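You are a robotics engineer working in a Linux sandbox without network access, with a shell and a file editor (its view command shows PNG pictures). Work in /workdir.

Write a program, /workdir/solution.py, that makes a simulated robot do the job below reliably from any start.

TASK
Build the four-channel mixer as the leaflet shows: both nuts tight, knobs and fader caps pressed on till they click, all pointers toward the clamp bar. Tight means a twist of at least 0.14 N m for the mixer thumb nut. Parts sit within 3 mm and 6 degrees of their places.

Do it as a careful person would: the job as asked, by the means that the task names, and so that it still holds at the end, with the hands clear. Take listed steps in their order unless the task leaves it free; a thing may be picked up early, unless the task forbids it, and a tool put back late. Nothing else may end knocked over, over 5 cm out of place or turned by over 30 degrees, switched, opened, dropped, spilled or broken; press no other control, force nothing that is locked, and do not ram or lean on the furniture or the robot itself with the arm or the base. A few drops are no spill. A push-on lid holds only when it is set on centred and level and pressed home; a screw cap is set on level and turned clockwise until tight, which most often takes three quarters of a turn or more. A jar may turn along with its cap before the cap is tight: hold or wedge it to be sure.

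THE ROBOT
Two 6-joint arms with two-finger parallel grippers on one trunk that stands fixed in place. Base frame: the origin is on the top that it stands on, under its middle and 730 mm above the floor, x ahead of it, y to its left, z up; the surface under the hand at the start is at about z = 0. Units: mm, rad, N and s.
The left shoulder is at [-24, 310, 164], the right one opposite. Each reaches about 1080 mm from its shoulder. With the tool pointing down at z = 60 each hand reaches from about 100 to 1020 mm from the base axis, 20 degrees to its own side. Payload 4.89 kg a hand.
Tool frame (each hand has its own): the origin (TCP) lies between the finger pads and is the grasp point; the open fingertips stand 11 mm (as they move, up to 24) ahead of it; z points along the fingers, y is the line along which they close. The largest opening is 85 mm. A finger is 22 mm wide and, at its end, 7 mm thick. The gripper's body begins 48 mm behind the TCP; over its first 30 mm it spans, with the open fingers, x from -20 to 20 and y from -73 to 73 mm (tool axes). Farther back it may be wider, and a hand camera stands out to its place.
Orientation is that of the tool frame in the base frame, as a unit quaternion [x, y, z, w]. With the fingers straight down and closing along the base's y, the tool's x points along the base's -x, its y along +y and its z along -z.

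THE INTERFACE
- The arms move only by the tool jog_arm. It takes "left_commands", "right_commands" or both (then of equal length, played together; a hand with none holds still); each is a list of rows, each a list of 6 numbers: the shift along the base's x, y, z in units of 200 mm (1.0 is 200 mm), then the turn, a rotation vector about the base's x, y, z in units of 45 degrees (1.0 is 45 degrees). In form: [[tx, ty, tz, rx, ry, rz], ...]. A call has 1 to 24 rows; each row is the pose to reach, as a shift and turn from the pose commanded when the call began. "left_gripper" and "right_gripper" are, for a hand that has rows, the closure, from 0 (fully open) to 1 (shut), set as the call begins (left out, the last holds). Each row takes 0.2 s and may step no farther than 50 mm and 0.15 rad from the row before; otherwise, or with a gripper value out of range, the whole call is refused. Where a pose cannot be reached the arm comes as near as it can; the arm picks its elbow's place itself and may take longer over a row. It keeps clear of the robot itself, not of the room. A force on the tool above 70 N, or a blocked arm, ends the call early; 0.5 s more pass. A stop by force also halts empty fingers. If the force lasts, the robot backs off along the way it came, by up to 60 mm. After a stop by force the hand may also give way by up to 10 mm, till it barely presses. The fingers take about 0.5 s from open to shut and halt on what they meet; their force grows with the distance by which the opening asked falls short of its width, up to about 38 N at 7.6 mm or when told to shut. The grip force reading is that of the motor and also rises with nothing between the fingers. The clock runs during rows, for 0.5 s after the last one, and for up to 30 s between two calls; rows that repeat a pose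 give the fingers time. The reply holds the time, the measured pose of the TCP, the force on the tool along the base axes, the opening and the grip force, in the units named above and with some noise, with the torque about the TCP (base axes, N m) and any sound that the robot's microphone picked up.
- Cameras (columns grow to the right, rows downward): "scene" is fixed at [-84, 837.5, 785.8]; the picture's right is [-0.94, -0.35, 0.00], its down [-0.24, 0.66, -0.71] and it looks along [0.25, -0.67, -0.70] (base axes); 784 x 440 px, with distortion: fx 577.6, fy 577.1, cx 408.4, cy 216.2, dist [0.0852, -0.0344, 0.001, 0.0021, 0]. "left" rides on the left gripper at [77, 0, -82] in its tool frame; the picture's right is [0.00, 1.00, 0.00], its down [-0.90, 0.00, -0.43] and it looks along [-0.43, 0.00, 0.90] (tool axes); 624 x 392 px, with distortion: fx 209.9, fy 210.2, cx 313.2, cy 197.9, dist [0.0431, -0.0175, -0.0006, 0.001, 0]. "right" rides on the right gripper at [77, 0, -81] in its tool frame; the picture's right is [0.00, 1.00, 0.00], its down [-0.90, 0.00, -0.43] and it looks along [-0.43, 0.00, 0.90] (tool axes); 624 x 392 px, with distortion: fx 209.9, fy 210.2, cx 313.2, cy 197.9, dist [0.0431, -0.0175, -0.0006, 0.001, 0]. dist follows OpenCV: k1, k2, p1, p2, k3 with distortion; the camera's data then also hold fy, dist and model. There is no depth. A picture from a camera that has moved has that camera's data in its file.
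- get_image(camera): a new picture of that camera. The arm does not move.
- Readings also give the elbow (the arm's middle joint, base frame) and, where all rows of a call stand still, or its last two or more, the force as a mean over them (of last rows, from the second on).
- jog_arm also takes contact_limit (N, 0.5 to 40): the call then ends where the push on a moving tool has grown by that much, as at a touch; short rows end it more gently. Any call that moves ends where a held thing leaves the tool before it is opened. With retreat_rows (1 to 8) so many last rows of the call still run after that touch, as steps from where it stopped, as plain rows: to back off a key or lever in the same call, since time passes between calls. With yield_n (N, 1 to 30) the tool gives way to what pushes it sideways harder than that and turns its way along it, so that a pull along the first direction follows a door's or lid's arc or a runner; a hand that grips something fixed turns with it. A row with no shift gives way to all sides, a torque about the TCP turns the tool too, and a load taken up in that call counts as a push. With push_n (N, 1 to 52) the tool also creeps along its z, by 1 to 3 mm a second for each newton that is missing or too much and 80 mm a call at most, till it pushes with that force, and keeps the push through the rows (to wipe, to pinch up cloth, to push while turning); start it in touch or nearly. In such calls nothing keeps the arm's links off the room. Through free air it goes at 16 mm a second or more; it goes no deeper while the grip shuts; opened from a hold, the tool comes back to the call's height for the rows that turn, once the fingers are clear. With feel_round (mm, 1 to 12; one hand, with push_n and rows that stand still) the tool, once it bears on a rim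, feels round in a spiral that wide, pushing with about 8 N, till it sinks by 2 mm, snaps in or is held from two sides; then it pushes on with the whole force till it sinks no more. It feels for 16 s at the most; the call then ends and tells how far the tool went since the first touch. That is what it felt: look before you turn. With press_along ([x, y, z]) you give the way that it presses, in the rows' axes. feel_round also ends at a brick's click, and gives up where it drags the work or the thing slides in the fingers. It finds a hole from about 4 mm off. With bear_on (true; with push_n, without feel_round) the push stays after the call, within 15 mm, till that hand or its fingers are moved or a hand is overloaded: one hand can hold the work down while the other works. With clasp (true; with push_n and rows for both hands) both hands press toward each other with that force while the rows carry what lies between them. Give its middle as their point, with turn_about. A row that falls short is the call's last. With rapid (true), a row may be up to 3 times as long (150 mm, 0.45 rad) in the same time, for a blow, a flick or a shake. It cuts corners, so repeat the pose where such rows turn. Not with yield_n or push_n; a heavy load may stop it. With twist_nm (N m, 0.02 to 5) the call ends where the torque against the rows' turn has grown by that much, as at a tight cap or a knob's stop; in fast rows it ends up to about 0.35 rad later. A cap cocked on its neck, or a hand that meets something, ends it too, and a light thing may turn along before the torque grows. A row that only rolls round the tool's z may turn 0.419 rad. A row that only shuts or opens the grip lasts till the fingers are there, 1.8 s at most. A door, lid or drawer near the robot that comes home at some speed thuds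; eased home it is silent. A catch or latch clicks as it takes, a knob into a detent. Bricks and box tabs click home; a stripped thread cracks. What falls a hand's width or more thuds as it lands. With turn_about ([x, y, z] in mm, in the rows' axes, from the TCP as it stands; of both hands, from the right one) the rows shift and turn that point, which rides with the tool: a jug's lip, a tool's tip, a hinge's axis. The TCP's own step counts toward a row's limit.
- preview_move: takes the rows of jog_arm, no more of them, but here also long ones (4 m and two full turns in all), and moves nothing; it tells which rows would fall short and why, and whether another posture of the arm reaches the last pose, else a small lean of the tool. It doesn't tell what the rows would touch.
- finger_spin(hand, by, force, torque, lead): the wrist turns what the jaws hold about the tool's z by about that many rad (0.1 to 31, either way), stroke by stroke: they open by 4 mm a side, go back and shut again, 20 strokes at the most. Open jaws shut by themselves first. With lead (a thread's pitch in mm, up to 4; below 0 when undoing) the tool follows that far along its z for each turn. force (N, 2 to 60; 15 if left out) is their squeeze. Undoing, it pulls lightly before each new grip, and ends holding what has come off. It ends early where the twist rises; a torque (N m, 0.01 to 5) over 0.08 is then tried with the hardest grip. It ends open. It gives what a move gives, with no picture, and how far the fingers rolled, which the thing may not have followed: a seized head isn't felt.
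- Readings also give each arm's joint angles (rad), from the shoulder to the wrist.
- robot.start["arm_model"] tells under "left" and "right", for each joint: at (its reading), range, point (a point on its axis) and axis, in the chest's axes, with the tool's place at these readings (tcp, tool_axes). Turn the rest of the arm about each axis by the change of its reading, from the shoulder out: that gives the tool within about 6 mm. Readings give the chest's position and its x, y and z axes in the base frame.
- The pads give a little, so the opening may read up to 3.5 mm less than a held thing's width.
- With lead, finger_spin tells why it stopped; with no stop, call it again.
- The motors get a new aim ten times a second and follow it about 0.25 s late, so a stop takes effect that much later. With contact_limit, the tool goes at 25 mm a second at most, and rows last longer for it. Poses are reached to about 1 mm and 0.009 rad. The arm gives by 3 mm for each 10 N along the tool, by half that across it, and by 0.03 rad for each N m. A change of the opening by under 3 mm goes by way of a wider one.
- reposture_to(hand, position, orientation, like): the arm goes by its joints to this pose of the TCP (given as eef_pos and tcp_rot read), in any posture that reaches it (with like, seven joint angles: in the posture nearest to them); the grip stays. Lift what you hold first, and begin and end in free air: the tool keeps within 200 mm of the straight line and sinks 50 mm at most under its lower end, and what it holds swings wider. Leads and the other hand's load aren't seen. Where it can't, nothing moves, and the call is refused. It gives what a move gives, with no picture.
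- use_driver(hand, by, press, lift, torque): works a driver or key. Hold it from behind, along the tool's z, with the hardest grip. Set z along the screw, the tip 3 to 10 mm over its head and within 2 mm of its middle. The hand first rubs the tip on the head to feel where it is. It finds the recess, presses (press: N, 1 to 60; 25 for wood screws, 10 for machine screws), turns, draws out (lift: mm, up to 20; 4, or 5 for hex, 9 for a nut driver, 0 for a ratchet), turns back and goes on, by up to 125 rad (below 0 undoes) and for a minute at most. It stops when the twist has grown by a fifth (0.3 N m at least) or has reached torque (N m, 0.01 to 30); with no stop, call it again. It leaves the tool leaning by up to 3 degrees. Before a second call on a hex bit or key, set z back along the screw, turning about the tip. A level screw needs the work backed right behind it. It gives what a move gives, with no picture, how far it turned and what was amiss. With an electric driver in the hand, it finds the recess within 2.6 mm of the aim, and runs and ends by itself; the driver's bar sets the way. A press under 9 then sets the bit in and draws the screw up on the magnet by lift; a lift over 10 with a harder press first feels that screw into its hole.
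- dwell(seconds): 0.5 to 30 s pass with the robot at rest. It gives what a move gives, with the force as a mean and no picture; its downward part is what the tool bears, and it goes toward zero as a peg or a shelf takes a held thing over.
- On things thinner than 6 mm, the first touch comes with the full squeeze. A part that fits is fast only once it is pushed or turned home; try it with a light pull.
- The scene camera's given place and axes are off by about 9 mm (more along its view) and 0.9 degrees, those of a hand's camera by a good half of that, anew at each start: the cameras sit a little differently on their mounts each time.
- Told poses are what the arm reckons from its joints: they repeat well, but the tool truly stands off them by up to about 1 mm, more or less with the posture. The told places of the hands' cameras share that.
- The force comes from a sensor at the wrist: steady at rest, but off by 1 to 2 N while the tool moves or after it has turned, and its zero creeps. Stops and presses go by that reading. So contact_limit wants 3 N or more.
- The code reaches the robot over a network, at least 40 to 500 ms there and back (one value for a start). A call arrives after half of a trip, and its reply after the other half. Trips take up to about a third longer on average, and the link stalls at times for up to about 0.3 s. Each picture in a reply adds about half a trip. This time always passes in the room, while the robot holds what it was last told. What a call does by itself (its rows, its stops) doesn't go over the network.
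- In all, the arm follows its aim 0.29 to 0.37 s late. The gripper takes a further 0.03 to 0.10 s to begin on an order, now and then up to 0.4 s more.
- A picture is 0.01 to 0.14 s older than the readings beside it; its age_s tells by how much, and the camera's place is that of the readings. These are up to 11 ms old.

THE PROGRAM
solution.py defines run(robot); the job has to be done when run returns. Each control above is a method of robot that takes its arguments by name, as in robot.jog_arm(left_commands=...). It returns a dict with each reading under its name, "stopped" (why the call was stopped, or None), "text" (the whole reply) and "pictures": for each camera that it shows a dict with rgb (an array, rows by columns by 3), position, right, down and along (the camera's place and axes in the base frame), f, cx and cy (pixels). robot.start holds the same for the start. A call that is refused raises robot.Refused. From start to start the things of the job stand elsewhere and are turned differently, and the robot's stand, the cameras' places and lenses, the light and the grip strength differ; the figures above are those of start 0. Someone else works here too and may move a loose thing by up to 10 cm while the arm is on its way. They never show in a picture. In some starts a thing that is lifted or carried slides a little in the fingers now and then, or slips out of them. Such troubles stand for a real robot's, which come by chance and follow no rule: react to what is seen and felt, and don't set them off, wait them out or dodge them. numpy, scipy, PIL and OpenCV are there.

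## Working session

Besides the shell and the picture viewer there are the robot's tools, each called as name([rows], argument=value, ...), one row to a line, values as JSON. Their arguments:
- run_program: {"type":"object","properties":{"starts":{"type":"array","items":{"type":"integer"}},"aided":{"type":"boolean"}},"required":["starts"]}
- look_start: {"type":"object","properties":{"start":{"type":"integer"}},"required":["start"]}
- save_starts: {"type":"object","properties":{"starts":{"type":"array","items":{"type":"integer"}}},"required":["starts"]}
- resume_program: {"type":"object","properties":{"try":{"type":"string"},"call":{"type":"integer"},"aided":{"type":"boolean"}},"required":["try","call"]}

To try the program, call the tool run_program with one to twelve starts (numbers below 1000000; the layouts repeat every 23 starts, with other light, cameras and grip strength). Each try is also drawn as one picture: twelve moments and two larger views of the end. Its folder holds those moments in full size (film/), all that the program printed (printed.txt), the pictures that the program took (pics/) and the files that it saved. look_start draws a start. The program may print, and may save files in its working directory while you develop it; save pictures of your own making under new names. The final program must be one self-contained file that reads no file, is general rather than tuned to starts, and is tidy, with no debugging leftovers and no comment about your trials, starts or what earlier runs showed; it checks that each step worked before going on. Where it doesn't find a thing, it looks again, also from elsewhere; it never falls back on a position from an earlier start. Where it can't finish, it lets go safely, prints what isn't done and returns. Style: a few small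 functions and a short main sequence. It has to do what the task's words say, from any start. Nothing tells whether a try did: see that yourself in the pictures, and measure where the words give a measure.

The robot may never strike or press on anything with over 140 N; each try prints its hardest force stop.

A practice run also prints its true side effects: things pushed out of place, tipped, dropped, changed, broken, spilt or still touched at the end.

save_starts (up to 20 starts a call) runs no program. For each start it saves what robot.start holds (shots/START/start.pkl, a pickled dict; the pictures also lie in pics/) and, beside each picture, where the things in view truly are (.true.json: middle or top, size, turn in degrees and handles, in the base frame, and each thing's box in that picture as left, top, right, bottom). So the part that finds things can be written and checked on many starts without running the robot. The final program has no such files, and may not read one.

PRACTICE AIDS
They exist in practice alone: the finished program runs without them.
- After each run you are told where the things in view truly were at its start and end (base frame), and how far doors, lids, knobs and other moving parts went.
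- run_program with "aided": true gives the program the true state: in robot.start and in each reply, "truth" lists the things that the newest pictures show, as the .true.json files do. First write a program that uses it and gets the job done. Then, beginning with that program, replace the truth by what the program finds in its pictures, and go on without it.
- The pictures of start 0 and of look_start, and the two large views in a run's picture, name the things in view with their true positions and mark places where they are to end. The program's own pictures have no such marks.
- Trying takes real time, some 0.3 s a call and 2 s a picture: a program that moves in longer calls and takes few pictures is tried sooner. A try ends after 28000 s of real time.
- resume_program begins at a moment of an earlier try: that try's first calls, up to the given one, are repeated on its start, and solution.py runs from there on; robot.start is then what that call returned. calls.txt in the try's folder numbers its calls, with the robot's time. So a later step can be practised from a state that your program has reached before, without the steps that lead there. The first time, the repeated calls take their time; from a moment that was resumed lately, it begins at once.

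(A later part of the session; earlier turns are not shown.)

```bash
cd /workdir && ls && wc -l src/*.py && cat src/00_head.py src/10_geom.py src/20_shapes.py
```

```text
dev
pics
runs
shots
solution.py
src
src_v1
start0
tools
view
   17 src/00_head.py
   56 src/10_geom.py
  129 src/20_shapes.py
  204 src/30_vision.py
   87 src/40_arm.py
   64 src/50_kinds.py
  232 src/60_scene.py
  155 src/70_motion.py
  160 src/75_plan.py
  430 src/80_work.py
 1534 total
"""Builds the four-channel mixer: strips, clamp bar, nuts, knobs, fader caps.

Parts are found with the hand cameras by fitting the edges of simple solid models.
Poses are 4 x 4 matrices in the base frame; units are mm, rad and N.
"""
from collections import Counter, namedtuple
from contextlib import suppress
from copy import copy
from functools import lru_cache
from itertools import chain, islice, permutations, product, takewhile

import cv2
import numpy as np
from numpy import pi, radians
from numpy.linalg import inv, norm
from scipy.spatial.transform import Rotation


# ---------------------------------------------------------------- poses

def shift(x=0.0, y=0.0, z=0.0):
    pose = np.eye(4)
    pose[:3, 3] = x, y, z
    return pose


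def turn(x=0.0, y=0.0, z=0.0):
    pose = np.eye(4)
    pose[:3, :3] = cv2.Rodrigues(np.array([x, y, z], float))[0]
    return pose


def at(pose):
    return pose[..., :3, 3]


def rotvec(pose):
    return Rotation.from_matrix(pose[..., :3, :3]).as_rotvec()


def apply(poses, points):
    return points @ np.swapaxes(poses[..., :3, :3], -1, -2) + poses[..., None, :3, 3]


def unit(vectors):
    return vectors / (norm(vectors, axis=-1, keepdims=True) + 1e-9)


def dot(a, b):
    return np.einsum("...i,...i", a, b)


def wrap(angle):
    return (angle + pi) % (2 * pi) - pi


def close(a, b, length, angle):
    return norm(at(a) - at(b)) < length and norm(rotvec(a @ inv(b))) < angle


def tilt(pose):
    """Rotation vector that takes the vertical to the pose's z axis."""
    x, y, z = pose[:3, 2]
    return np.arctan2(np.hypot(x, y), z) * unit(np.array([-y, x, 0]))


def heading(pose):
    level = turn(*-tilt(pose)) @ pose
    return np.arctan2(level[1, 0], level[0, 0])


DOWN = turn(y=pi)


# ---------------------------------------------------------------- shapes

Block = namedtuple("Block", "centre half colour sides taper", defaults=(4, 1))  # an upright box or drum; if flat, a print


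def box(x0, x1, y0, y1, z0, z1, colour=None):
    low, high = np.array([x0, y0, z0]), np.array([x1, y1, z1])
    return Block((low + high) / 2, abs(high - low) / 2, colour)


def drum(x, y, radius, z0, z1, colour=None, sides=24, taper=1):
    return box(x - radius, x + radius, y - radius, y + radius, z0, z1, colour)._replace(sides=sides, taper=taper)


def distance(block, points):
    """Signed distance of points from a block."""
    local = points - block.centre
    over = abs(local) - block.half
    if block.sides > 4:
        over = np.stack([np.hypot(local[..., 0], local[..., 1]) - block.half[0], over[..., 2]], -1)
    return norm(np.maximum(over, 0), axis=-1) + np.minimum(over.max(-1), 0)


def outline(block):
    """Corners of a block's ground plan, anticlockwise, about its centre."""
    angles = (np.arange(block.sides) + 0.5) * 2 * pi / block.sides
    return np.c_[np.cos(angles), np.sin(angles), 0 * angles] * block.half * (2 ** 0.5 if block.sides == 4 else 1)


def block_edges(block):
    """Each edge as: start, end, the normals of its two faces, the way out of the block."""
    ring, up = outline(block), np.array([0, 0, 1.0])
    foot, top = block.centre - block.half * up + ring, block.centre + block.half * up + ring * block.taper
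    walls = unit(np.cross(ring - np.roll(ring, 1, 0), up))
    for i, wall in enumerate(walls):
        if block.half[2] == 0:
            facing = up if block.centre[2] > -4 else -up
            yield top[i - 1], top[i], facing, facing, wall
        else:
            yield top[i - 1], top[i], up, wall, wall + up
            yield foot[i - 1], foot[i], -up, wall, wall - up
            yield foot[i - 1], top[i - 1], walls[i - 1], wall, wall + walls[i - 1]


class Shape:
    """Blocks, and points along their edges for matching against pictures; no edge counts for more than the longest length."""

    def __init__(self, blocks, spacing, longest=np.inf):
        self.blocks = blocks
        self.solids = [b for b in blocks if b.half[2] > 0]
        self.corners = np.vstack([b.centre + outline(b) + [0, 0, s * b.half[2]] for b in self.solids for s in (-1, 1)])
        rows, weights = [], []
        for block in (b for b in blocks if b.colour):
            for a, b, *rest in block_edges(block):
                count = max(1, round(norm(b - a) / spacing))
                rows += [(a + (b - a) * (i + 0.5) / count, (b - a) / count, *rest, TINTS[block.colour]) for i in range(count)]
                weights += [min(1, longest / norm(b - a))] * count
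        self.points, self.steps, self.face_a, self.face_b, self.outward, self.tints = np.array(rows).transpose(1, 0, 2)
        bend = dot(self.face_a, self.face_b)
        self.smooth, self.printed = abs(bend - 0.85) < 0.14, bend > 0.99
        self.weights = np.array(weights) * (1 + self.printed)

    def showing(self, eyes):
        """Which edge points face these eyes, and which of them bound their block in the picture."""
        a, b = (eyes @ face.T > dot(face, self.points) for face in (self.face_a, self.face_b))
        return (a ^ b) | (a & ~self.smooth), (a ^ b) | self.printed


def hidden(solids, eye, points):
    """Which points lie behind one of the solids; a solid is a pose and blocks."""
    covered = np.zeros(len(points), bool)
    for pose, blocks in solids:
        local = apply(inv(pose), np.r_[[eye], points])
        rays = local[0] - local[1:] + 1e-9
        for block in blocks:
            start, half = local[1:] - block.centre, block.half * ((0.93, 0.93, 1) if block.sides > 4 else 1) - 0.1
            ends = np.stack([(-half - start) / rays, (half - start) / rays])
            enter, leave = ends.min(0), ends.max(0)
            if block.sides > 4:
                a, b = dot(rays[:, :2], rays[:, :2]), dot(rays[:, :2], start[:, :2])
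                root = np.sqrt(np.maximum(b * b - a * (dot(start[:, :2], start[:, :2]) - half[0] ** 2), 0))
                enter[:, :2], leave[:, :2] = ((-b - root) / a)[:, None], ((root - b) / a)[:, None]
            covered |= np.maximum(enter.max(1), 0) < np.minimum(leave.min(1), 1)
    return covered


# How each colour differs from what lies round it, as weights on the logarithms of red, green and blue.
TINTS = {"red": (1, -1, 0), "yellow": (0, 1, -1), "green": (-1, 1, 0), "blue": (-1, 0, 1), "brass": (0, 1, -1),
         "white": (0.4, 0.3, 0.3), "dark": (-0.4, -0.4, -0.2), "any": (0, 0, 0)}
CHANNELS = {"red": 57, "yellow": 19, "green": -19, "blue": -57}
STUDS = [(60, -96.5), (60, 96.5)]
SHAFTS, FADER, FACE = (32, -1), -36, 54
PITCH, THREAD = 0.8, 43  # of the studs: mm a turn, and rad that run a nut down with some to spare

# The case, from its middle at the height of the strips' faces; x points to the back.
CASE_FRAME = ([box(-74, 74, -77.5, 77.5, -45, -3)] + [box(-74, 74, s * 77.5, s * 111, -45, 0) for s in (-1, 1)]
              + [box(-73.5, -67.6, y - 16, y + 16, -3, -3, colour) for colour, y in CHANNELS.items()])
SLOTS = {colour: box(-52.4, 52.4, y - 15.5, y + 15.5, -3, -3, "dark") for colour, y in CHANNELS.items()}


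def strip_blocks(colour):
    """A channel strip, from the middle of its face."""
    return ([box(-67, 67, -18.5, 18.5, -3, 0, "any"), box(-52, 52, -15, 15, -34, -3, "any"), box(-65, -57, -7, 7, 0, 18, colour),
             box(-67, -53, -18.5, 18.5, 0, 0, colour), box(49.5, 67, -18.5, 18.5, 0, 0, colour), box(-51.5, -21, -1.4, 1.4, 0, 0, "dark"),
             box(FADER - 3, FADER + 3, -1, 1, 0, 9)]
            + [block for x in SHAFTS for block in (drum(x, 0, 8, 0, 0, colour, 16), drum(x, 0, 3, 0, 10))])


def knob_blocks(colour):
    return [drum(0, 0, 8, -8.5, 8.2, colour, taper=0.94), drum(0, 0, 3.3, -8.5, -8.5, "dark", 12),
            box(0.7, 7.5, -0.85, 0.85, 8.7, 8.7, "dark" if colour == "yellow" else "white")]


BAR_BLOCKS = [box(-7.85, 7.85, -110, 110, -5, 5, "any")] + [drum(0, y, 3.5, z, z, "dark", 12) for _, y in STUDS for z in (-5, 5)]
NUT_BLOCKS = [drum(0, 0, 10.9, -3, 7, "brass"), drum(0, 0, 5.5, -7, -3, "any")] + [drum(0, 0, 2.7, z, z, "dark", 12) for z in (-7, 7)]
CAP_BLOCKS = [box(-9.8, 9.8, -5.8, 5.8, -7, 7, "any"), box(-0.7, 0.7, -5.8, 5.8, 7, 7, "dark"), box(-3, 3, -1.2, 1.2, -7, -7, "dark")]
CASE_HULL = [box(-76, 76, -112, 112, -45, 0)] + [drum(x, y, 2.5, 0, 17) for x, y in STUDS]
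SHUT_PADS = [box(-8.7, 8.7, s * 0.5, s * 6, -11.7, 24.3, "any") for s in (-1, 1)]

# The workplace, in the bench frame: origin on the table under the board's middle, x toward the wall.
TABLE, BOARD = box(-350, 222, -600, 600, -40, 0), box(-101, 101, -400, 400, 0, 9, "any")
ROOM = [(shift(), [TABLE, BOARD, box(222, 400, -560, 900, -40, 2000), drum(190, -462, 16, 160, 2000),
                   box(-60, 400, 598, 900, -40, 2000), box(178, 222, 45, 478, 0, 300)]),
        (shift(111) @ turn(y=radians(13)), [box(0, 60, 45, 478, 0, 312)])]
# The robot's own fixed parts: the mast, its bracket and the arms' feet.
TRUNK = [(shift(), [drum(0, 0, 50, 0, 80), box(-110, 82, -24, 24, 80, 122), drum(60, 420, 76, 0, 100), drum(60, -420, 76, 0, 100)]),
         (shift(z=110) @ turn(y=-0.13), [drum(0, 0, 28, 0, 800)])]
```

```bash
cd /workdir && cat src/30_vision.py src/40_arm.py
```

```text
# ---------------------------------------------------------------- vision

def nudge(change):
    return shift(*change[:3]) @ turn(*change[3:6])


# Where the hand cameras are said to sit in their tool frames.
CAMERAS = {side: shift(76.9, 0, z) @ turn(y=radians(-25.49)) @ turn(z=pi / 2) for side, z in (("left", -81.8), ("right", -81.0))}


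class View:
    """One picture of a hand camera."""

    def __init__(self, picture, side, mount, gap):
        self.told = shift(*picture["position"])
        self.told[:3, :3] = Rotation.from_matrix(np.c_[picture["right"], picture["down"], picture["along"]]).as_matrix()
        self.lens = np.array([[picture["f"], 0, picture["cx"]], [0, picture["fy"], picture["cy"]], [0, 0, 1]])
        self.distortion = np.array(picture["dist"], float)
        self.rgb = cv2.GaussianBlur(np.float32(picture["rgb"]), (0, 0), 0.6)
        self.logs = np.log(self.rgb + 8)
        dx, dy = self.slopes = [cv2.Scharr(self.logs, -1, k, 1 - k) / 32 for k in (1, 0)]
        xx, xy, yy = (cv2.GaussianBlur(dot(a, b), (0, 0), 1.3) for a, b in ((dx, dx), (dx, dy), (dy, dy)))
        self.grain = np.dstack([yy - xx, -2 * xy]) / (xx + yy + 0.006)[..., None]  # the edges' direction, as a doubled angle
        self.tool, self.gap, self.covers = self.told @ inv(CAMERAS[side]), gap, []
        self.correct(mount)

    def correct(self, mount):
        """Applies the camera's mounting error and masks the fingers."""
        self.pose, self.spotted = self.told @ mount, {}
        self.free = np.ones(self.rgb.shape[:2], np.float32)
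        for corners in finger_hulls(self.gap):
            cv2.fillConvexPoly(self.free, cv2.convexHull(np.int32(self.pixels(apply(inv(self.pose) @ self.tool, corners)))), 0)

    def pixels(self, points):
        """Where points in the camera's frame show."""
        k1, k2, p1, p2, _ = self.distortion
        a, b = np.moveaxis(points[..., :2] / np.maximum(points[..., 2:], 1), -1, 0)
        r = np.minimum(a * a + b * b, 3.6)
        grow = 1 + k1 * r + k2 * r * r
        u, v = a * grow + 2 * p1 * a * b + p2 * (r + 2 * a * a), b * grow + p1 * (r + 2 * b * b) + 2 * p2 * a * b
        return np.stack([u * self.lens[0, 0] + self.lens[0, 2], v * self.lens[1, 1] + self.lens[1, 2]], -1)

    def rays(self, pixels):
        flat = cv2.undistortPoints(np.float64(pixels).reshape(-1, 1, 2), self.lens, self.distortion)[:, 0]
        return unit(np.c_[flat, np.ones(len(flat))] @ self.pose[:3, :3].T)

    def among(self, solids):
        """The same view, allowing for what these solids hide."""
        view = copy(self)
        view.covers = solids
        return view

    def shows(self, point):
        local = apply(inv(self.pose), point[None])
        inside = local[0, 2] > 0.5 * norm(local[0, :2]) and sample(self.free, self.pixels(local)[None])[0, 0] > 0.99
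        return inside and not hidden(self.covers, at(self.pose), point[None])[0]

    def rate(self, shape, poses):
        """Roughly, for many poses at once: the length of edge that the picture bears out, and the length in view."""
        relative = np.float32(inv(self.pose) @ poses)
        showing, bounding = shape.showing(at(inv(relative)))
        here, ahead = (self.pixels(apply(relative, np.float32(shape.points + s * shape.steps))) for s in (0, 1))
        u, v = np.moveaxis(ahead - here, -1, 0)
        length, grain = np.hypot(u, v) + 1e-6, sample(self.grain, here)
        normals = np.cross(shape.steps, shape.outward)
        sense = np.sign(at(inv(relative)) @ normals.T - dot(normals, shape.points))
        drop = sense * (u * dot(sample(self.slopes[1], here), shape.tints) - v * dot(sample(self.slopes[0], here), shape.tints)) / length
        borne = (grain[..., 0] * (u * u - v * v) + grain[..., 1] * 2 * u * v) / length
        borne *= np.where(bounding & shape.tints.any(1), np.clip(drop / 0.04, 0, 1), 1)
        weight = showing * sample(self.free, here) * shape.weights
        return (weight * borne).sum(1), (weight * length).sum(1)

    def spots(self, colour):
        """Strength and ray of each roundish patch of this colour that has about the size of a knob, or if dark of a hole."""
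        if colour not in self.spotted:
            grid = np.dstack([*np.meshgrid(np.arange(-90, 600, 2.0), at(self.pose)[1] + np.arange(-400, 400, 2.0)),
                              np.full((400, 345), 10)])
            local, size = apply(inv(self.pose), grid), 6 if colour == "dark" else 16
            pixels = np.float32(self.pixels(local))
            level = cv2.remap(likeness(self.logs, colour), pixels, None, cv2.INTER_LINEAR, borderMode=cv2.BORDER_REPLICATE)
            level = cv2.GaussianBlur(level, (0, 0), size / 5)
            xx, xy, yy = (cv2.Sobel(level, -1, 2 - k, k) for k in range(3))
            level = (-((xx + yy) / 2 + np.hypot((xx - yy) / 2, xy)) * (size / 6) ** 2
                     * (sample(self.free, pixels) > 0.99) * (local[..., 2] > 1))
            peaks = (level == cv2.dilate(level, np.ones((7, 7)))) & (level > 0.08)
            self.spotted[colour] = list(zip(level[peaks], unit(grid[peaks] - at(self.pose))))
        return self.spotted[colour]

    def match(self, shape, relative, reach):
        """Pairs the visible edge points with the picture's edges within reach (pixels) across them."""
        pose = self.pose @ relative
        keep, bounding = shape.showing(at(inv(relative)))
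        keep &= sample(self.free, self.pixels(apply(relative, shape.points))[None])[0] > 0.99
        keep[keep] = ~hidden([(pose, shape.solids)] + self.covers, at(self.pose), apply(pose, shape.points[keep]))
        if keep.sum() < 4:
            return None
        points = shape.points[keep]
        here, ahead, outside = self.pixels(apply(relative, points + 0.1 * np.stack([0 * points, shape.steps[keep], shape.outward[keep]])))
        along = unit(ahead - here)
        across = along[:, ::-1] * [1, -1]
        across *= np.sign(dot(across, outside - here))[:, None]
        offsets = np.arange(-reach - 1.5, reach + 1.6, 0.5)
        line = here[:, None] + offsets[:, None] * across[:, None]
        left, middle, right = (sample(self.rgb, line + s * along[:, None]) for s in (-0.7, 0, 0.7))
        profile = (left + middle + right) / 3
        slope = norm(profile[:, 2:] - profile[:, :-2], axis=2)
        before, peak, after = slope[:, 1:-3], slope[:, 2:-2], slope[:, 3:-1]
        tints = (shape.tints * bounding[:, None])[keep][:, None]
        drop = dot(np.log((profile[:, :-6] + 8) / (profile[:, 6:] + 8)), tints) - 0.04 * tints.any(2)
        askew = norm(right - left, axis=2)[:, 3:-3]
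        strength = peak ** 2 / (peak ** 2 + askew ** 2 + (2 + 0.025 * norm(profile[:, 3:-3], axis=2)) ** 2)
        strength *= (peak > before) & (peak >= after) & (drop >= 0)
        pick = np.arange(len(points)), (strength * np.exp(-(offsets[3:-3] / reach) ** 2)).argmax(1)
        offset = (offsets[3:-3] + np.clip(0.25 * (after - before) / (abs(2 * peak - before - after) + 1e-6), -0.25, 0.25))[pick]
        return Match(points, here + offset[:, None] * across, across, strength[pick],
                     10 * norm(ahead - here, axis=1) * shape.weights[keep], offset)


Match = namedtuple("Match", "points found across strength length offset")


def sample(image, pixels):
    return cv2.remap(image, np.float32(pixels), None, cv2.INTER_LINEAR)


def likeness(logs, colour):
    """How well logarithmic colours pass for the named one."""
    r, g, b = np.moveaxis(logs, -1, 0)
    if colour in ("white", "dark"):
        return np.minimum(r, b) if colour == "white" else -g
    lead = {"red": r - np.maximum(g, b) - abs(g - b) - 0.2, "green": g - np.maximum(r, b) - 0.05, "blue": b - np.maximum(r, g) - 0.1}
    return np.maximum(lead.get(colour, np.minimum(r, g) - b - 0.15), 0)


def adjust(terms, spread, reaches, change=None):
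    """The change, expected within spread, that lays shapes on the pictures' edges.

    Each term is a view, a shape and a function of the view and the change that gives the shape's pose in the camera's frame.
    """
    spread = np.array(spread, float)
    change = np.zeros(len(spread)) if change is None else change
    for reach in reaches:
        pairs = [(view, match, place) for view, shape, place in terms if (match := view.match(shape, place(view, change), reach))]
        if not pairs:
            break

        def misses(trial):
            return np.concatenate([dot(m.found - v.pixels(apply(place(v, trial), m.points)), m.across) for v, m, place in pairs])

        miss, step = misses(change), 0 * change
        slopes = np.array([miss - misses(change + small) for small in np.eye(len(change)) * 1e-4]).T / 1e-4
        trust = np.concatenate([m.strength * np.minimum(m.length, 3) for _, m, _ in pairs])
        for scale in (reach, reach / 2, reach / 4):
            weighted = slopes.T * trust / (1 + ((miss - slopes @ step) / scale) ** 2)
            step = np.linalg.solve(weighted @ slopes + np.diag(spread ** -2), weighted @ miss - change / spread ** 2)
        change = change + step
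    return change


def agreement(shape, pose, views):
    """The share of the shape's visible edges that the pictures show."""
    matches = [match for view in views if (match := view.match(shape, inv(view.pose) @ pose, 2))]
    length = sum(m.length.sum() for m in matches)
    return sum((m.length * m.strength * np.exp(-(m.offset / 1.3) ** 2)).sum() for m in matches) / (length + 20)


def rating(shape, poses, views):
    borne, length = np.sum([view.rate(shape, poses) for view in views], 0)
    return borne / (length + 0.5 * length.max() + 20)


def climb(shape, pose, views, spread, axes=np.eye(4)):
    """Random search near a pose, within spread along and about the axes, for one that the pictures bear out better."""
    random = np.random.default_rng(0)
    for scale in (1, 0.7, 0.5, 0.3):
        changes = (random.normal(size=(40 * np.count_nonzero(spread), 6)) * spread * scale).reshape(-1, 2, 3) @ axes[:3, :3].T
        poses = np.repeat(pose[None], len(changes) + 1, 0)
        poses[1:, :3, 3] += changes[:, 0]
        poses[1:, :3, :3] = Rotation.from_rotvec(changes[:, 1]).as_matrix() @ pose[:3, :3]
        pose = poses[rating(shape, poses, views).argmax()]
    return pose


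def fit(shape, pose, views, spread, axes=np.eye(4)):
    """The pose near the given one, within spread along and about the axes, that matches the pictures."""
    centred = shift(*at(pose) - at(axes)) @ axes
    rest = inv(centred) @ pose
    terms = [(view, shape, lambda v, change: inv(v.pose) @ centred @ nudge(change) @ rest) for view in views]
    return centred @ nudge(adjust(terms, np.add(spread, 1e-4), (4, 3, 2, 2))) @ rest


def along_pointer(view, pose):
    """A knob's pose, turned a little to lie exactly along the pointer that the view shows on its top."""
    xs, ys, line = np.linspace(1.2, 6.8, 12), np.linspace(-2.3, 2.3, 23), np.eye(4)
    grid = np.dstack([*np.meshgrid(xs, ys), np.full((23, 12), 8.7)])
    for _ in range(4):
        patch = sample(view.rgb, view.pixels(apply(inv(view.pose) @ pose @ line, grid)))
        patch = patch - np.linspace(patch[0], patch[-1], 23)
        ink = np.maximum(patch @ patch.sum((0, 1)), 1e-3) ** 2
        slope, offset = np.polyfit(xs, ys @ ink / ink.sum(0), 1)
        line = line @ shift(y=offset) @ turn(z=slope)
    return pose @ turn(z=heading(line)) if abs(heading(line)) < 0.15 else pose


# ---------------------------------------------------------------- arm geometry

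UPPER_ARM, FOREARM, SHOULDER_OFFSET, WRIST_OFFSET, WRIST_LINK, HAND = 425, 392, 138, 134, 100, 242


def tip_reach(gap):
    """How far the fingertips stand ahead of the TCP at this opening."""
    return 11 + 57.15 * (np.sqrt(1 - (gap / 114.3 - 0.088) ** 2) - 0.755)


def finger_points(gap):
    """Points on the fingers' surfaces, as balls (x, y, z, radius) in the tool frame."""
    tip = tip_reach(gap)
    return np.array([(x, side * (gap / 2 + out), tip - back, 0) for side in (-1, 1) for x in (-11, -4, 4, 11)
                     for out, back in ((0, 0), (7, 0), (10, 10), (13, 20), (15, 32))])


def finger_hulls(gap):
    """Corner points of the pads and of the finger links, which hide what is behind them from the hand's camera."""
    tip, inner = tip_reach(gap), gap / 2
    pad = [(11.5, inner - 0.5, tip + 1), (11.5, inner + 9, tip + 1), (11.5, inner - 0.5, tip - 40), (11.5, inner + 15, tip - 25)]
    link = [(21, inner + 1, tip - 38), (21, inner + 15, tip - 37), (15, inner + 32, tip - 45), (12, 72, -62), (21, 6, -62)]
    return [np.array([(a * x, side * y, z) for x, y, z in part for a in (-1, 1)]) for part in (pad, link) for side in (-1, 1)]


def hand_balls(gap):
    """Balls round the finger links, the gripper's body and the camera."""
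    tip = tip_reach(gap)
    half = [(gap / 2 + 10, tip - 46, 14), (gap / 2 + 21, tip - 53, 12), (gap / 4 + 36, tip / 2 - 64, 16), (50, -72, 18), (14, -80, 30)]
    body = [(0, 0, -z, 40) for z in (110, 140, 170)] + [(0, 0, -z, 44) for z in (205, 240, 260)]
    return np.array([(0, s * y, z, r) for y, z, r in half for s in (-1, 1)] + body + [(84, 0, -95, 27), (52, 0, -108, 16)])


def posture(foot, poses):
    """For each tool pose: balls round the arm's near links, round its wrist, and about how many mm the joints have to spare."""
    side, up, axis = -np.sign(foot[1]), np.array([0, 0, 1.0]), poses[:, :3, 2]
    wrist = at(poses) - HAND * axis - foot
    span = np.hypot(wrist[:, 0], wrist[:, 1])
    azimuth = np.arctan2(wrist[:, 1], wrist[:, 0]) - side * np.arcsin(np.minimum(WRIST_OFFSET / span, 1))
    ahead = np.c_[np.cos(azimuth), np.sin(azimuth), 0 * azimuth]
    left = np.cross(up, ahead)
    link, inward = unit(np.cross(axis, left)), side * left
    joint = wrist - WRIST_LINK * link - WRIST_OFFSET * inward
    length = norm(joint, axis=1)
    bend = np.arccos(np.clip((UPPER_ARM ** 2 + length ** 2 - FOREARM ** 2) / (2 * UPPER_ARM * length), -1, 1))
    rise = np.arctan2(joint[:, 2], dot(joint, ahead)) + bend
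    elbow = UPPER_ARM * (np.cos(rise)[:, None] * ahead + np.sin(rise)[:, None] * up)
    roll = np.arccos(np.clip(-dot(poses[:, :3, 0], link), -1, 1))
    spare = np.min([span - WRIST_OFFSET - 40, length - 160, 790 - length,
                    200 * (radians(169) - roll), 300 * (0.92 - abs(dot(axis, left)))], 0)

    def beads(a, b, radius, count):
        return [np.c_[foot + a + (b - a) * f, np.full(len(poses), radius)] for f in np.linspace(0, 1, count)]

    out = SHOULDER_OFFSET * inward
    near = (beads(0 * out, out, 64, 4) + beads(out, elbow + out, 54, 9) + beads(elbow + out, elbow, 62, 3)
            + beads(elbow, 0.8 * joint + 0.2 * elbow, 44, 6))
    far = beads(joint, wrist - WRIST_LINK * link, 47, 4) + beads(wrist - 1.15 * WRIST_LINK * link, wrist - 50 * link, 45, 2)
    return np.stack(near, 1), np.stack(far, 1), spare


def carried(poses, balls):
    return np.concatenate([apply(poses, balls[:, :3]), np.broadcast_to(balls[:, 3:], (len(poses), len(balls), 1))], 2)


def room_between(a, b):
    """Least gap between two sets of balls, per pose."""
    squared = (dot(a[..., :3], a[..., :3])[:, :, None] + dot(b[..., :3], b[..., :3])[:, None]
               - 2 * a[..., :3] @ np.swapaxes(b[..., :3], 1, 2))
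    return (np.sqrt(abs(squared)) - a[:, :, None, 3] - b[:, None, :, 3]).min((1, 2))


def room_around(balls, solids):
    """Least gap between balls and solids, per pose, up to 50 mm."""
    least = np.full(len(balls), 50.0)
    for pose, blocks in solids if len(balls) else []:
        local = apply(inv(pose), balls[..., :3])
        low, high = (local - balls[..., 3:]).min((0, 1)), (local + balls[..., 3:]).max((0, 1))
        for block in blocks:
            if (np.maximum(low - block.centre, block.centre - high) - block.half).max() < 50:
                least = np.minimum(least, (distance(block, local) - balls[..., 3]).min(1))
    return least


def as_balls(points, radius=0):
    return np.c_[points, np.full(len(points), radius)]
```

```bash
cd /workdir && cat src/50_kinds.py src/60_scene.py
```

```text
# ---------------------------------------------------------------- the parts

# A place to grip a part: the fingers close along the frame's y, and their tips go by depth past its origin, or up to spare less.
# Handles that cost nothing serve for building the part in.
Handle = namedtuple("Handle", "frame width depth spare cost")
# A way to lie: the turns that it allows, how freely a pose is fitted, and by how much it must beat lying upright.
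Rest = namedtuple("Rest", "turns spread handicap")
Step = namedtuple("Step", "kind place")


class Kind:
    """A sort of part. Anchors are its patches of colour; from rise above its place it is lowered, and let go at drop."""

    def __init__(self, name, blocks, colour, anchors, tipped, leaning, handles, rise, drop=0, symmetry=1):
        self.name, self.colour, self.anchors = name, colour, np.array(anchors, float)
        self.handles, self.rise, self.drop = handles, rise, drop
        self.radius, self.round, self.long = max(blocks[0].half), blocks[0].sides > 4, max(blocks[0].half) > 20
        self.shape, self.sketch = Shape(blocks, 1 + self.radius / 60, 45), Shape(blocks, 2.5 + self.radius / 14, 45)
        self.balls = as_balls(self.sketch.points[~self.sketch.printed][::1 + 3 * self.round])
        self.twins = np.array(spins(symmetry))
        self.level = np.array([2.5, 2.5, 0, 0, 0, 2.5 / self.radius])
        free = self.level + np.r_[0, 0, 2.5, [min(0.2, 400 / self.radius ** 2)] * 2, 0]
        self.rests = [Rest(np.array([yaw @ attitude for attitude in group for yaw in spins(int(16 + self.radius))]), spread, handicap)
                      for groups, spread, handicap in (([[np.eye(4)]], self.level, 0), (tipped, self.level, 0.03), (leaning, free, 0.05))
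                      for group in groups] + [Rest(np.empty((0, 4, 4)), free, 0.1)] * int(self.long)  # a long part may lie anyhow
        self.sideways = [rest for rest in self.rests[1:1 + len(tipped)] if rest.turns[0, 2, 2] > -0.5]


def spins(count, phase=0.0):
    return [turn(z=2 * pi * (k + phase) / count) for k in range(count)]


def rolled(*angles, faces=(np.eye(4),)):
    return [turn(x=angle) @ face for angle in angles for face in faces]


QUARTER, ENDWAYS, KNOB_FLATS = turn(z=pi / 2), turn(x=pi / 2), spins(8, 0.5)
STRIPS = {colour: Kind(f"{colour} strip", strip_blocks(colour), colour, [(32, 0, 0), (-1, 0, 0), (-61, 0, 9)],
                       tipped=[rolled(1.46, -1.46)],
                       leaning=[rolled(0.1, -0.1, faces=[QUARTER]), rolled(0.33, -0.33), rolled(1.2, -1.2, 1.75, -1.75)],
                       handles=[Handle(shift(x), 37, 5.5, 1.5, abs(x) / 25) for x in (0, -20, 20, -40, 40)]
                       + [Handle(shift(-61, 0, 9) @ QUARTER, 8, 2, 4.5, 3), Handle(shift(-18, 0, -17) @ ENDWAYS, 34, 4, 4.5, 3)],
                       rise=43, drop=6) for colour in CHANNELS}
BAR = Kind("clamp bar", BAR_BLOCKS, "dark", [(0, y, 5) for _, y in STUDS], tipped=[], leaning=[rolled(0.06, -0.06)],
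           handles=[Handle(shift(y=y) @ QUARTER, 16, 2.5, 3, abs(y) / 25) for y in (0, -25, 25, -50, 50)], rise=28, symmetry=2)
NUT = Kind("thumb nut", NUT_BLOCKS, "yellow", [(0, 0, 2)],
           tipped=[rolled(pi / 2, faces=spins(12)), rolled(pi)], leaning=[rolled(0.3), rolled(0.8)],
           handles=[Handle(flat, 21.3, 3, 4.5, 0) for flat in spins(12)[:6]] + [Handle(ENDWAYS, 14, 4, 4.5, 1)], rise=19, symmetry=36)
KNOBS = {colour: Kind(f"{colour} knob", knob_blocks(colour), colour, [(0, 0, 0)],
                      tipped=[rolled(pi / 2, faces=KNOB_FLATS), rolled(pi)], leaning=[rolled(0.6, faces=KNOB_FLATS)],
                      handles=[Handle(flat, 15.2, 2, 4.5, 0) for flat in KNOB_FLATS[:4]] + [Handle(KNOB_FLATS[0] @ ENDWAYS, 17, 3, 4.5, 1)],
                      rise=20) for colour in CHANNELS}
CAP = Kind("fader cap", CAP_BLOCKS, "white", [(0, 0, 7), (0, 6, 0), (0, -6, 0)],
           tipped=[rolled(pi / 2, -pi / 2), rolled(pi / 2, -pi / 2, faces=[QUARTER]), rolled(pi)],
           leaning=[rolled(0.6) + rolled(0.45, faces=[QUARTER])],
           handles=[Handle(np.eye(4), 12, 2, 4.5, 0), Handle(QUARTER, 20, 2, 3, 0.3), Handle(ENDWAYS, 14, 2, 3, 1)], rise=19, symmetry=2)

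# The leaflet's steps, with each part's place in the case's frame.
STEPS = ([Step(STRIPS[colour], shift(0, y)) for colour, y in CHANNELS.items()] + [Step(BAR, shift(STUDS[0][0], 0, 5))]
         + [Step(NUT, shift(x, y, 17)) for x, y in STUDS]
         + [Step(KNOBS[colour], shift(x, y, 9)) for colour, y in CHANNELS.items() for x in SHAFTS]
         + [Step(CAP, shift(FADER, y, 8)) for y in CHANNELS.values()])


# ---------------------------------------------------------------- finding the parts

SURE, FAIR, LIKELY, GONE = 0.55, 0.45, 0.35, 0.22  # shares of a part's edges that the pictures show
CLOSE = 230  # range of a close view


def on_ray(view, ray, heights):
    return at(view.pose) + np.outer(np.subtract(heights, at(view.pose)[2]), ray / ray[2])


def meets(view, ray, solids):
    return room_around(as_balls(on_ray(view, ray, np.arange(0, 110, 3)), 3)[None], solids)[0] < 0


def spans(kind, view, ray):
    """Poses of a long part, lying anyhow, that have one patch of colour on this ray and another on a second patch."""
    eye, firsts, poses = at(view.pose), on_ray(view, ray, np.arange(8, 110, 7)), [np.empty((0, 4, 4))]
    others = sorted((spot for spot in view.spots(kind.colour) if 0.04 < norm(spot[1] - ray) < kind.radius / 90), key=lambda spot: -spot[0])
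    for (a, b), (_, other), first, sign in product(permutations(kind.anchors, 2), others[:5], firsts, (1, -1)):
        nearest = eye + dot(first - eye, other) * other
        if (square := dot(b - a, b - a) - dot(nearest - first, nearest - first)) > -4 * norm(b - a):
            way = unit(nearest + sign * np.sqrt(max(square, 0)) * other - first)
            if abs(way[2]) < 0.75:
                along = turn(*unit(np.cross(b - a, way)) * np.arccos(dot(unit(b - a), way))) @ shift(*-a)
                poses.append([shift(*first) @ turn(*way * angle) @ along for angle in np.arange(24) * pi / 12])
    poses = np.concatenate(poses)
    return poses[(dot(eye - at(poses), poses[:, :3, 2]) > 0) & (apply(poses, kind.shape.corners)[..., 2] > -6).all(1)]


class Part:
    """A loose part, with the views that show it where it lies."""

    def __init__(self, kind, pose, rest=None, views=(), score=1.0):
        self.kind, self.pose, self.rest, self.views, self.score = kind, pose, rest or kind.rests[0], list(views), score
        self.studied = False

    def refined(self):
        """The part as it fits its views best, whichever way it is turned."""
        kind, rest, views = self.kind, self.rest, self.views
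        poses = np.r_[[self.pose], shift(*at(self.pose)) @ rest.turns]
        pose = fit(kind.shape, poses[rating(kind.sketch, poses, views).argmax()], views, rest.spread)
        return Part(kind, pose, rest, views, agreement(kind.shape, pose, views) - rest.handicap)

    def askew(self):
        """A long part as it fits its views best if it may lie anyhow near this pose."""
        kind, rest, pose = self.kind, self.kind.rests[-1], self.pose
        for scale in (2, 1):
            pose = climb(kind.sketch, pose, self.views, scale * rest.spread)
        return Part(kind, pose, rest, self.views).refined()

    def lies_like(self, other):
        return norm(at(self.pose) - at(other.pose)) < 5 and self.pose[:3, 2] @ other.pose[:3, 2] > 0.95

    @property
    def on_case(self):
        return at(self.pose)[2] > FACE + 1

    @property
    def solid(self):
        return self.pose, self.kind.shape.solids


class Scene:
    """What is known of the workplace."""

    def __init__(self):
        self.bench = self.case = None
        self.loose, self.built, self.doubts, self.dismissed, self.flaws = [], [], [], [], []

    def fixtures(self):
        return TRUNK + ([] if self.bench is None else [(self.bench @ pose, blocks) for pose, blocks in ROOM] + [(self.case, CASE_HULL)])

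    def mounted(self):
        return [Part(step.kind, self.case @ step.place) for step in self.built]

    def things(self, but=None, near=None):
        return [p.solid for p in self.loose + self.mounted()
                if p is not but and (near is None or norm(at(p.pose) - near) < 90 + p.kind.radius)]

    def solids(self, but=None, near=None):
        return self.fixtures() + self.things(but, near)

    def floor(self, points):
        """Height of the table, the board or the case under each point."""
        height = np.full(points.shape[:-1], -999.0)
        for pose, block in ((self.bench, TABLE), (self.bench, BOARD), (self.case, CASE_HULL[0])):
            over = (abs(apply(inv(pose), points) - block.centre) < block.half)[..., :2].all(-1)
            height[over] = at(pose)[2] + block.centre[2] + block.half[2]
        return height

    def ground(self, kind, poses, beyond):
        """For each pose of a part: the heights of the floor so far beyond its corners."""
        return self.floor(apply(poses, kind.shape.corners + beyond * unit(kind.shape.corners)))

    def assembly(self, spacing=3):
        """The case with what has been built into it."""
        slots = [slot for colour, slot in SLOTS.items() if all(step.kind is not STRIPS[colour] for step in self.built)]
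        parts = [block._replace(centre=block.centre + at(step.place)) for step in self.built for block in step.kind.shape.blocks]
        return Shape(CASE_FRAME + slots + parts, spacing)

    def follow_case(self, view, held=()):
        """Measures anew where the case stands; tells whether the view shows it."""
        shape, views, spread = self.assembly(), [view.among(list(held))], np.array([3, 3, 0, 0, 0, 0.03])
        case = fit(shape, self.case, views, spread)
        if agreement(shape, case, views) < SURE:
            case = fit(shape, climb(self.assembly(10), case, views, 3 * spread), views, spread)
        if agreement(shape, case, views) < LIKELY:
            return False
        self.case = case
        return True

    def guesses(self, kind, rest, view, ray):
        """Poses that rest in this way, leaning only where the ground steps up, and have a patch of colour about on the ray."""
        random = np.random.default_rng(0)
        poses = np.repeat(rest.turns, max(len(kind.anchors), 200 // len(rest.turns)), 0)
        anchors = apply(poses, kind.anchors)[np.arange(len(poses)), np.arange(len(poses)) % len(kind.anchors)]
        corners = apply(poses, kind.shape.corners)
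        lowest = corners[..., 2:] < corners[..., 2:].min(1, keepdims=True) + 0.5
        feet, kept = (corners * lowest).sum(1) / lowest.sum(1), []
        for height in (0, 9, FACE):
            poses[:, :3, 3] = on_ray(view, ray, height + (anchors - feet)[:, 2]) - anchors
            poses[:, :2, 3] += random.normal(0, 16 / kind.radius, (len(poses), 2))
            borne = self.ground(kind, poses, 4).max(1) > height + 1 if rest.spread[3] and height < FACE else True
            kept.append(poses[borne & (abs(self.floor(at(poses) + feet) - height) < 3)])
        poses = np.concatenate(kept)
        return poses[room_around(as_balls(at(poses), 3)[:, None], self.solids(near=on_ray(view, ray, [20])[0])) > 0]

    def explain(self, kinds, view, ray, views):
        """The part that best accounts for a patch of colour on this ray, or None."""
        options, parts = [], []
        for kind in kinds:
            for rest in kind.rests:
                poses = self.guesses(kind, rest, view, ray) if len(rest.turns) else spans(kind, view, ray)
                poses = poses[at(poses)[:, 2] < self.ground(kind, poses, 0).max(1) + 15 - kind.shape.corners[:, 2].min()]
                if len(poses):
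                    poses = poses[np.argsort(-rating(kind.sketch, poses, [view]))[:40]]
                    seen = self.witnesses(views, at(poses[0])) or [view]
                    ratings = rating(kind.sketch, poses, seen)
                    options.append((ratings.max() - rest.handicap / 2, kind, rest, poses[ratings.argmax()], seen))
        for promise, kind, rest, pose, seen in sorted(options, key=lambda option: -option[0])[:5]:
            if parts or promise > 0.11:
                parts.append(Part(kind, climb(kind.sketch, pose, seen, rest.spread), rest, seen).refined())
        parts += [part.askew() for part in sorted(parts, key=lambda part: -part.score)[:2] if part.kind.long and part.score > 0.15]
        return max(parts, key=lambda part: part.score, default=None)

    def witnesses(self, views, point):
        """The three nearest views that show a point."""
        views = sorted(views, key=lambda view: norm(at(view.pose) - point))
        clear = (view for view in views if view.among(self.solids(near=point)).shows(point + [0, 0, 5]))
        return [view.among([(self.case, CASE_HULL[:1])] + self.things(near=point)) for view in islice(clear, 3)]

    def missing(self):
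        return Counter(step.kind for step in STEPS) - Counter(item.kind for item in self.built + self.loose)

    def known(self):
        """The parts that a loose one could be taken for."""
        return self.loose + [part for part in self.mounted() if not part.kind.long]

    def admit(self, part):
        """Believes a sighting if such a part is missing and has room there; only the one being built in can be on the case."""
        room = room_around(as_balls([at(part.pose)], 5)[None], self.fixtures()[:-1] + [other.solid for other in self.known()])[0]
        if self.missing()[part.kind] and room > 0 and (not part.on_case or part.kind is STEPS[len(self.built)].kind):
            self.loose.append(part)

    def dismiss(self, part):
        """Drops a sighting that has come to nothing."""
        self.loose = [other for other in self.loose if other is not part]
        self.dismissed.append(part)

    def suspicion(self, part):
        """What is taken off a sighting's score among the case's many edges, and where another has come to nothing."""
        again = any(other.kind is part.kind and norm(at(other.pose) - at(part.pose)) < 25 for other in self.dismissed)
        return 0.1 * part.on_case + 0.1 * again

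    def leads(self, views, colour):
        """Views and rays of the patches worth a closer look: strong ones first, those on the case or on other parts last."""
        found, busy = [], [(self.case, CASE_HULL[:1])] + self.things()
        for view in views:
            for strength, ray in view.spots(colour):
                low = on_ray(view, ray, [20])
                if self.floor(low)[0] > -10 and not hidden(self.fixtures()[:-1], at(view.pose), low)[0]:
                    found.append((strength - 9 * meets(view, ray, busy), view, ray))
        return [lead[1:] for lead in sorted(found, key=lambda lead: -lead[0])]

    def search(self, views, earlier=(), enough=LIKELY):
        """Looks in these views for the parts whose places aren't known; earlier views help to tell how they lie."""
        for colour in ("blue", "green", "red", "yellow", "dark", "white"):
            doubtful = []
            for view, ray in self.leads(views, colour)[:150] if any(kind.colour == colour for kind in self.missing()) else []:
                known = self.known() + [part for part in doubtful if part.score > FAIR]
                if not meets(view, ray, [part.solid for part in known if part.kind.colour == colour]):
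                    if part := self.explain([kind for kind in self.missing() if kind.colour == colour], view, ray, [*views, *earlier]):
                        part.score -= self.suspicion(part)
                        (self.admit if part.score > SURE else doubtful.append)(part)
            for part in sorted(doubtful, key=lambda part: -part.score):
                if part.score > enough:
                    self.admit(part)
                else:
                    self.doubts.append(Part(part.kind, part.pose, score=part.score))

    def likeliest_doubts(self, kind):
        """Gives, and forgets, the few best sightings of this kind that were too faint to be believed."""
        for _ in range(3):
            if part := max((part for part in self.doubts if part.kind is kind and part.score > GONE),
                           key=lambda part: part.score, default=None):
                self.doubts = [other for other in self.doubts if other.kind is not kind or norm(at(other.pose) - at(part.pose)) > 20]
                yield part

    def still_there(self, part, view):
        """How well a new view shows a part where it was; 1 if it doesn't show that place closely."""
        view, shape = view.among(self.solids(part, at(part.pose))), part.kind.shape
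        if norm(at(view.pose) - at(part.pose)) > CLOSE + 30 or not view.shows(at(part.pose) + [0, 0, 5]):
            return 1
        return agreement(shape, fit(shape, part.pose, [view], part.kind.level), [view])

    def review(self, view, part):
        """Checks the parts in a close view and measures the given one anew; gives it, or None if it is gone."""
        self.loose.remove(part)
        self.loose = [other for other in self.loose if self.still_there(other, view) > GONE]
        views = [view] + part.views
        same = Part(part.kind, part.pose, part.rest, self.witnesses(views, at(part.pose)) or [view]).refined()
        found = self.explain([part.kind], view, unit(apply(part.pose, part.kind.anchors)[0] - at(view.pose)), views)
        found = found if found and found.score > same.score + 0.02 else same
        if found.score > (FAIR if found.on_case else LIKELY) and self.still_there(found, view) > GONE:
            found.studied = part.studied and found.lies_like(part)
            self.admit(found)
        else:
            self.dismiss(part)
        self.search([view], enough=FAIR)
        return found if found in self.loose else None
```

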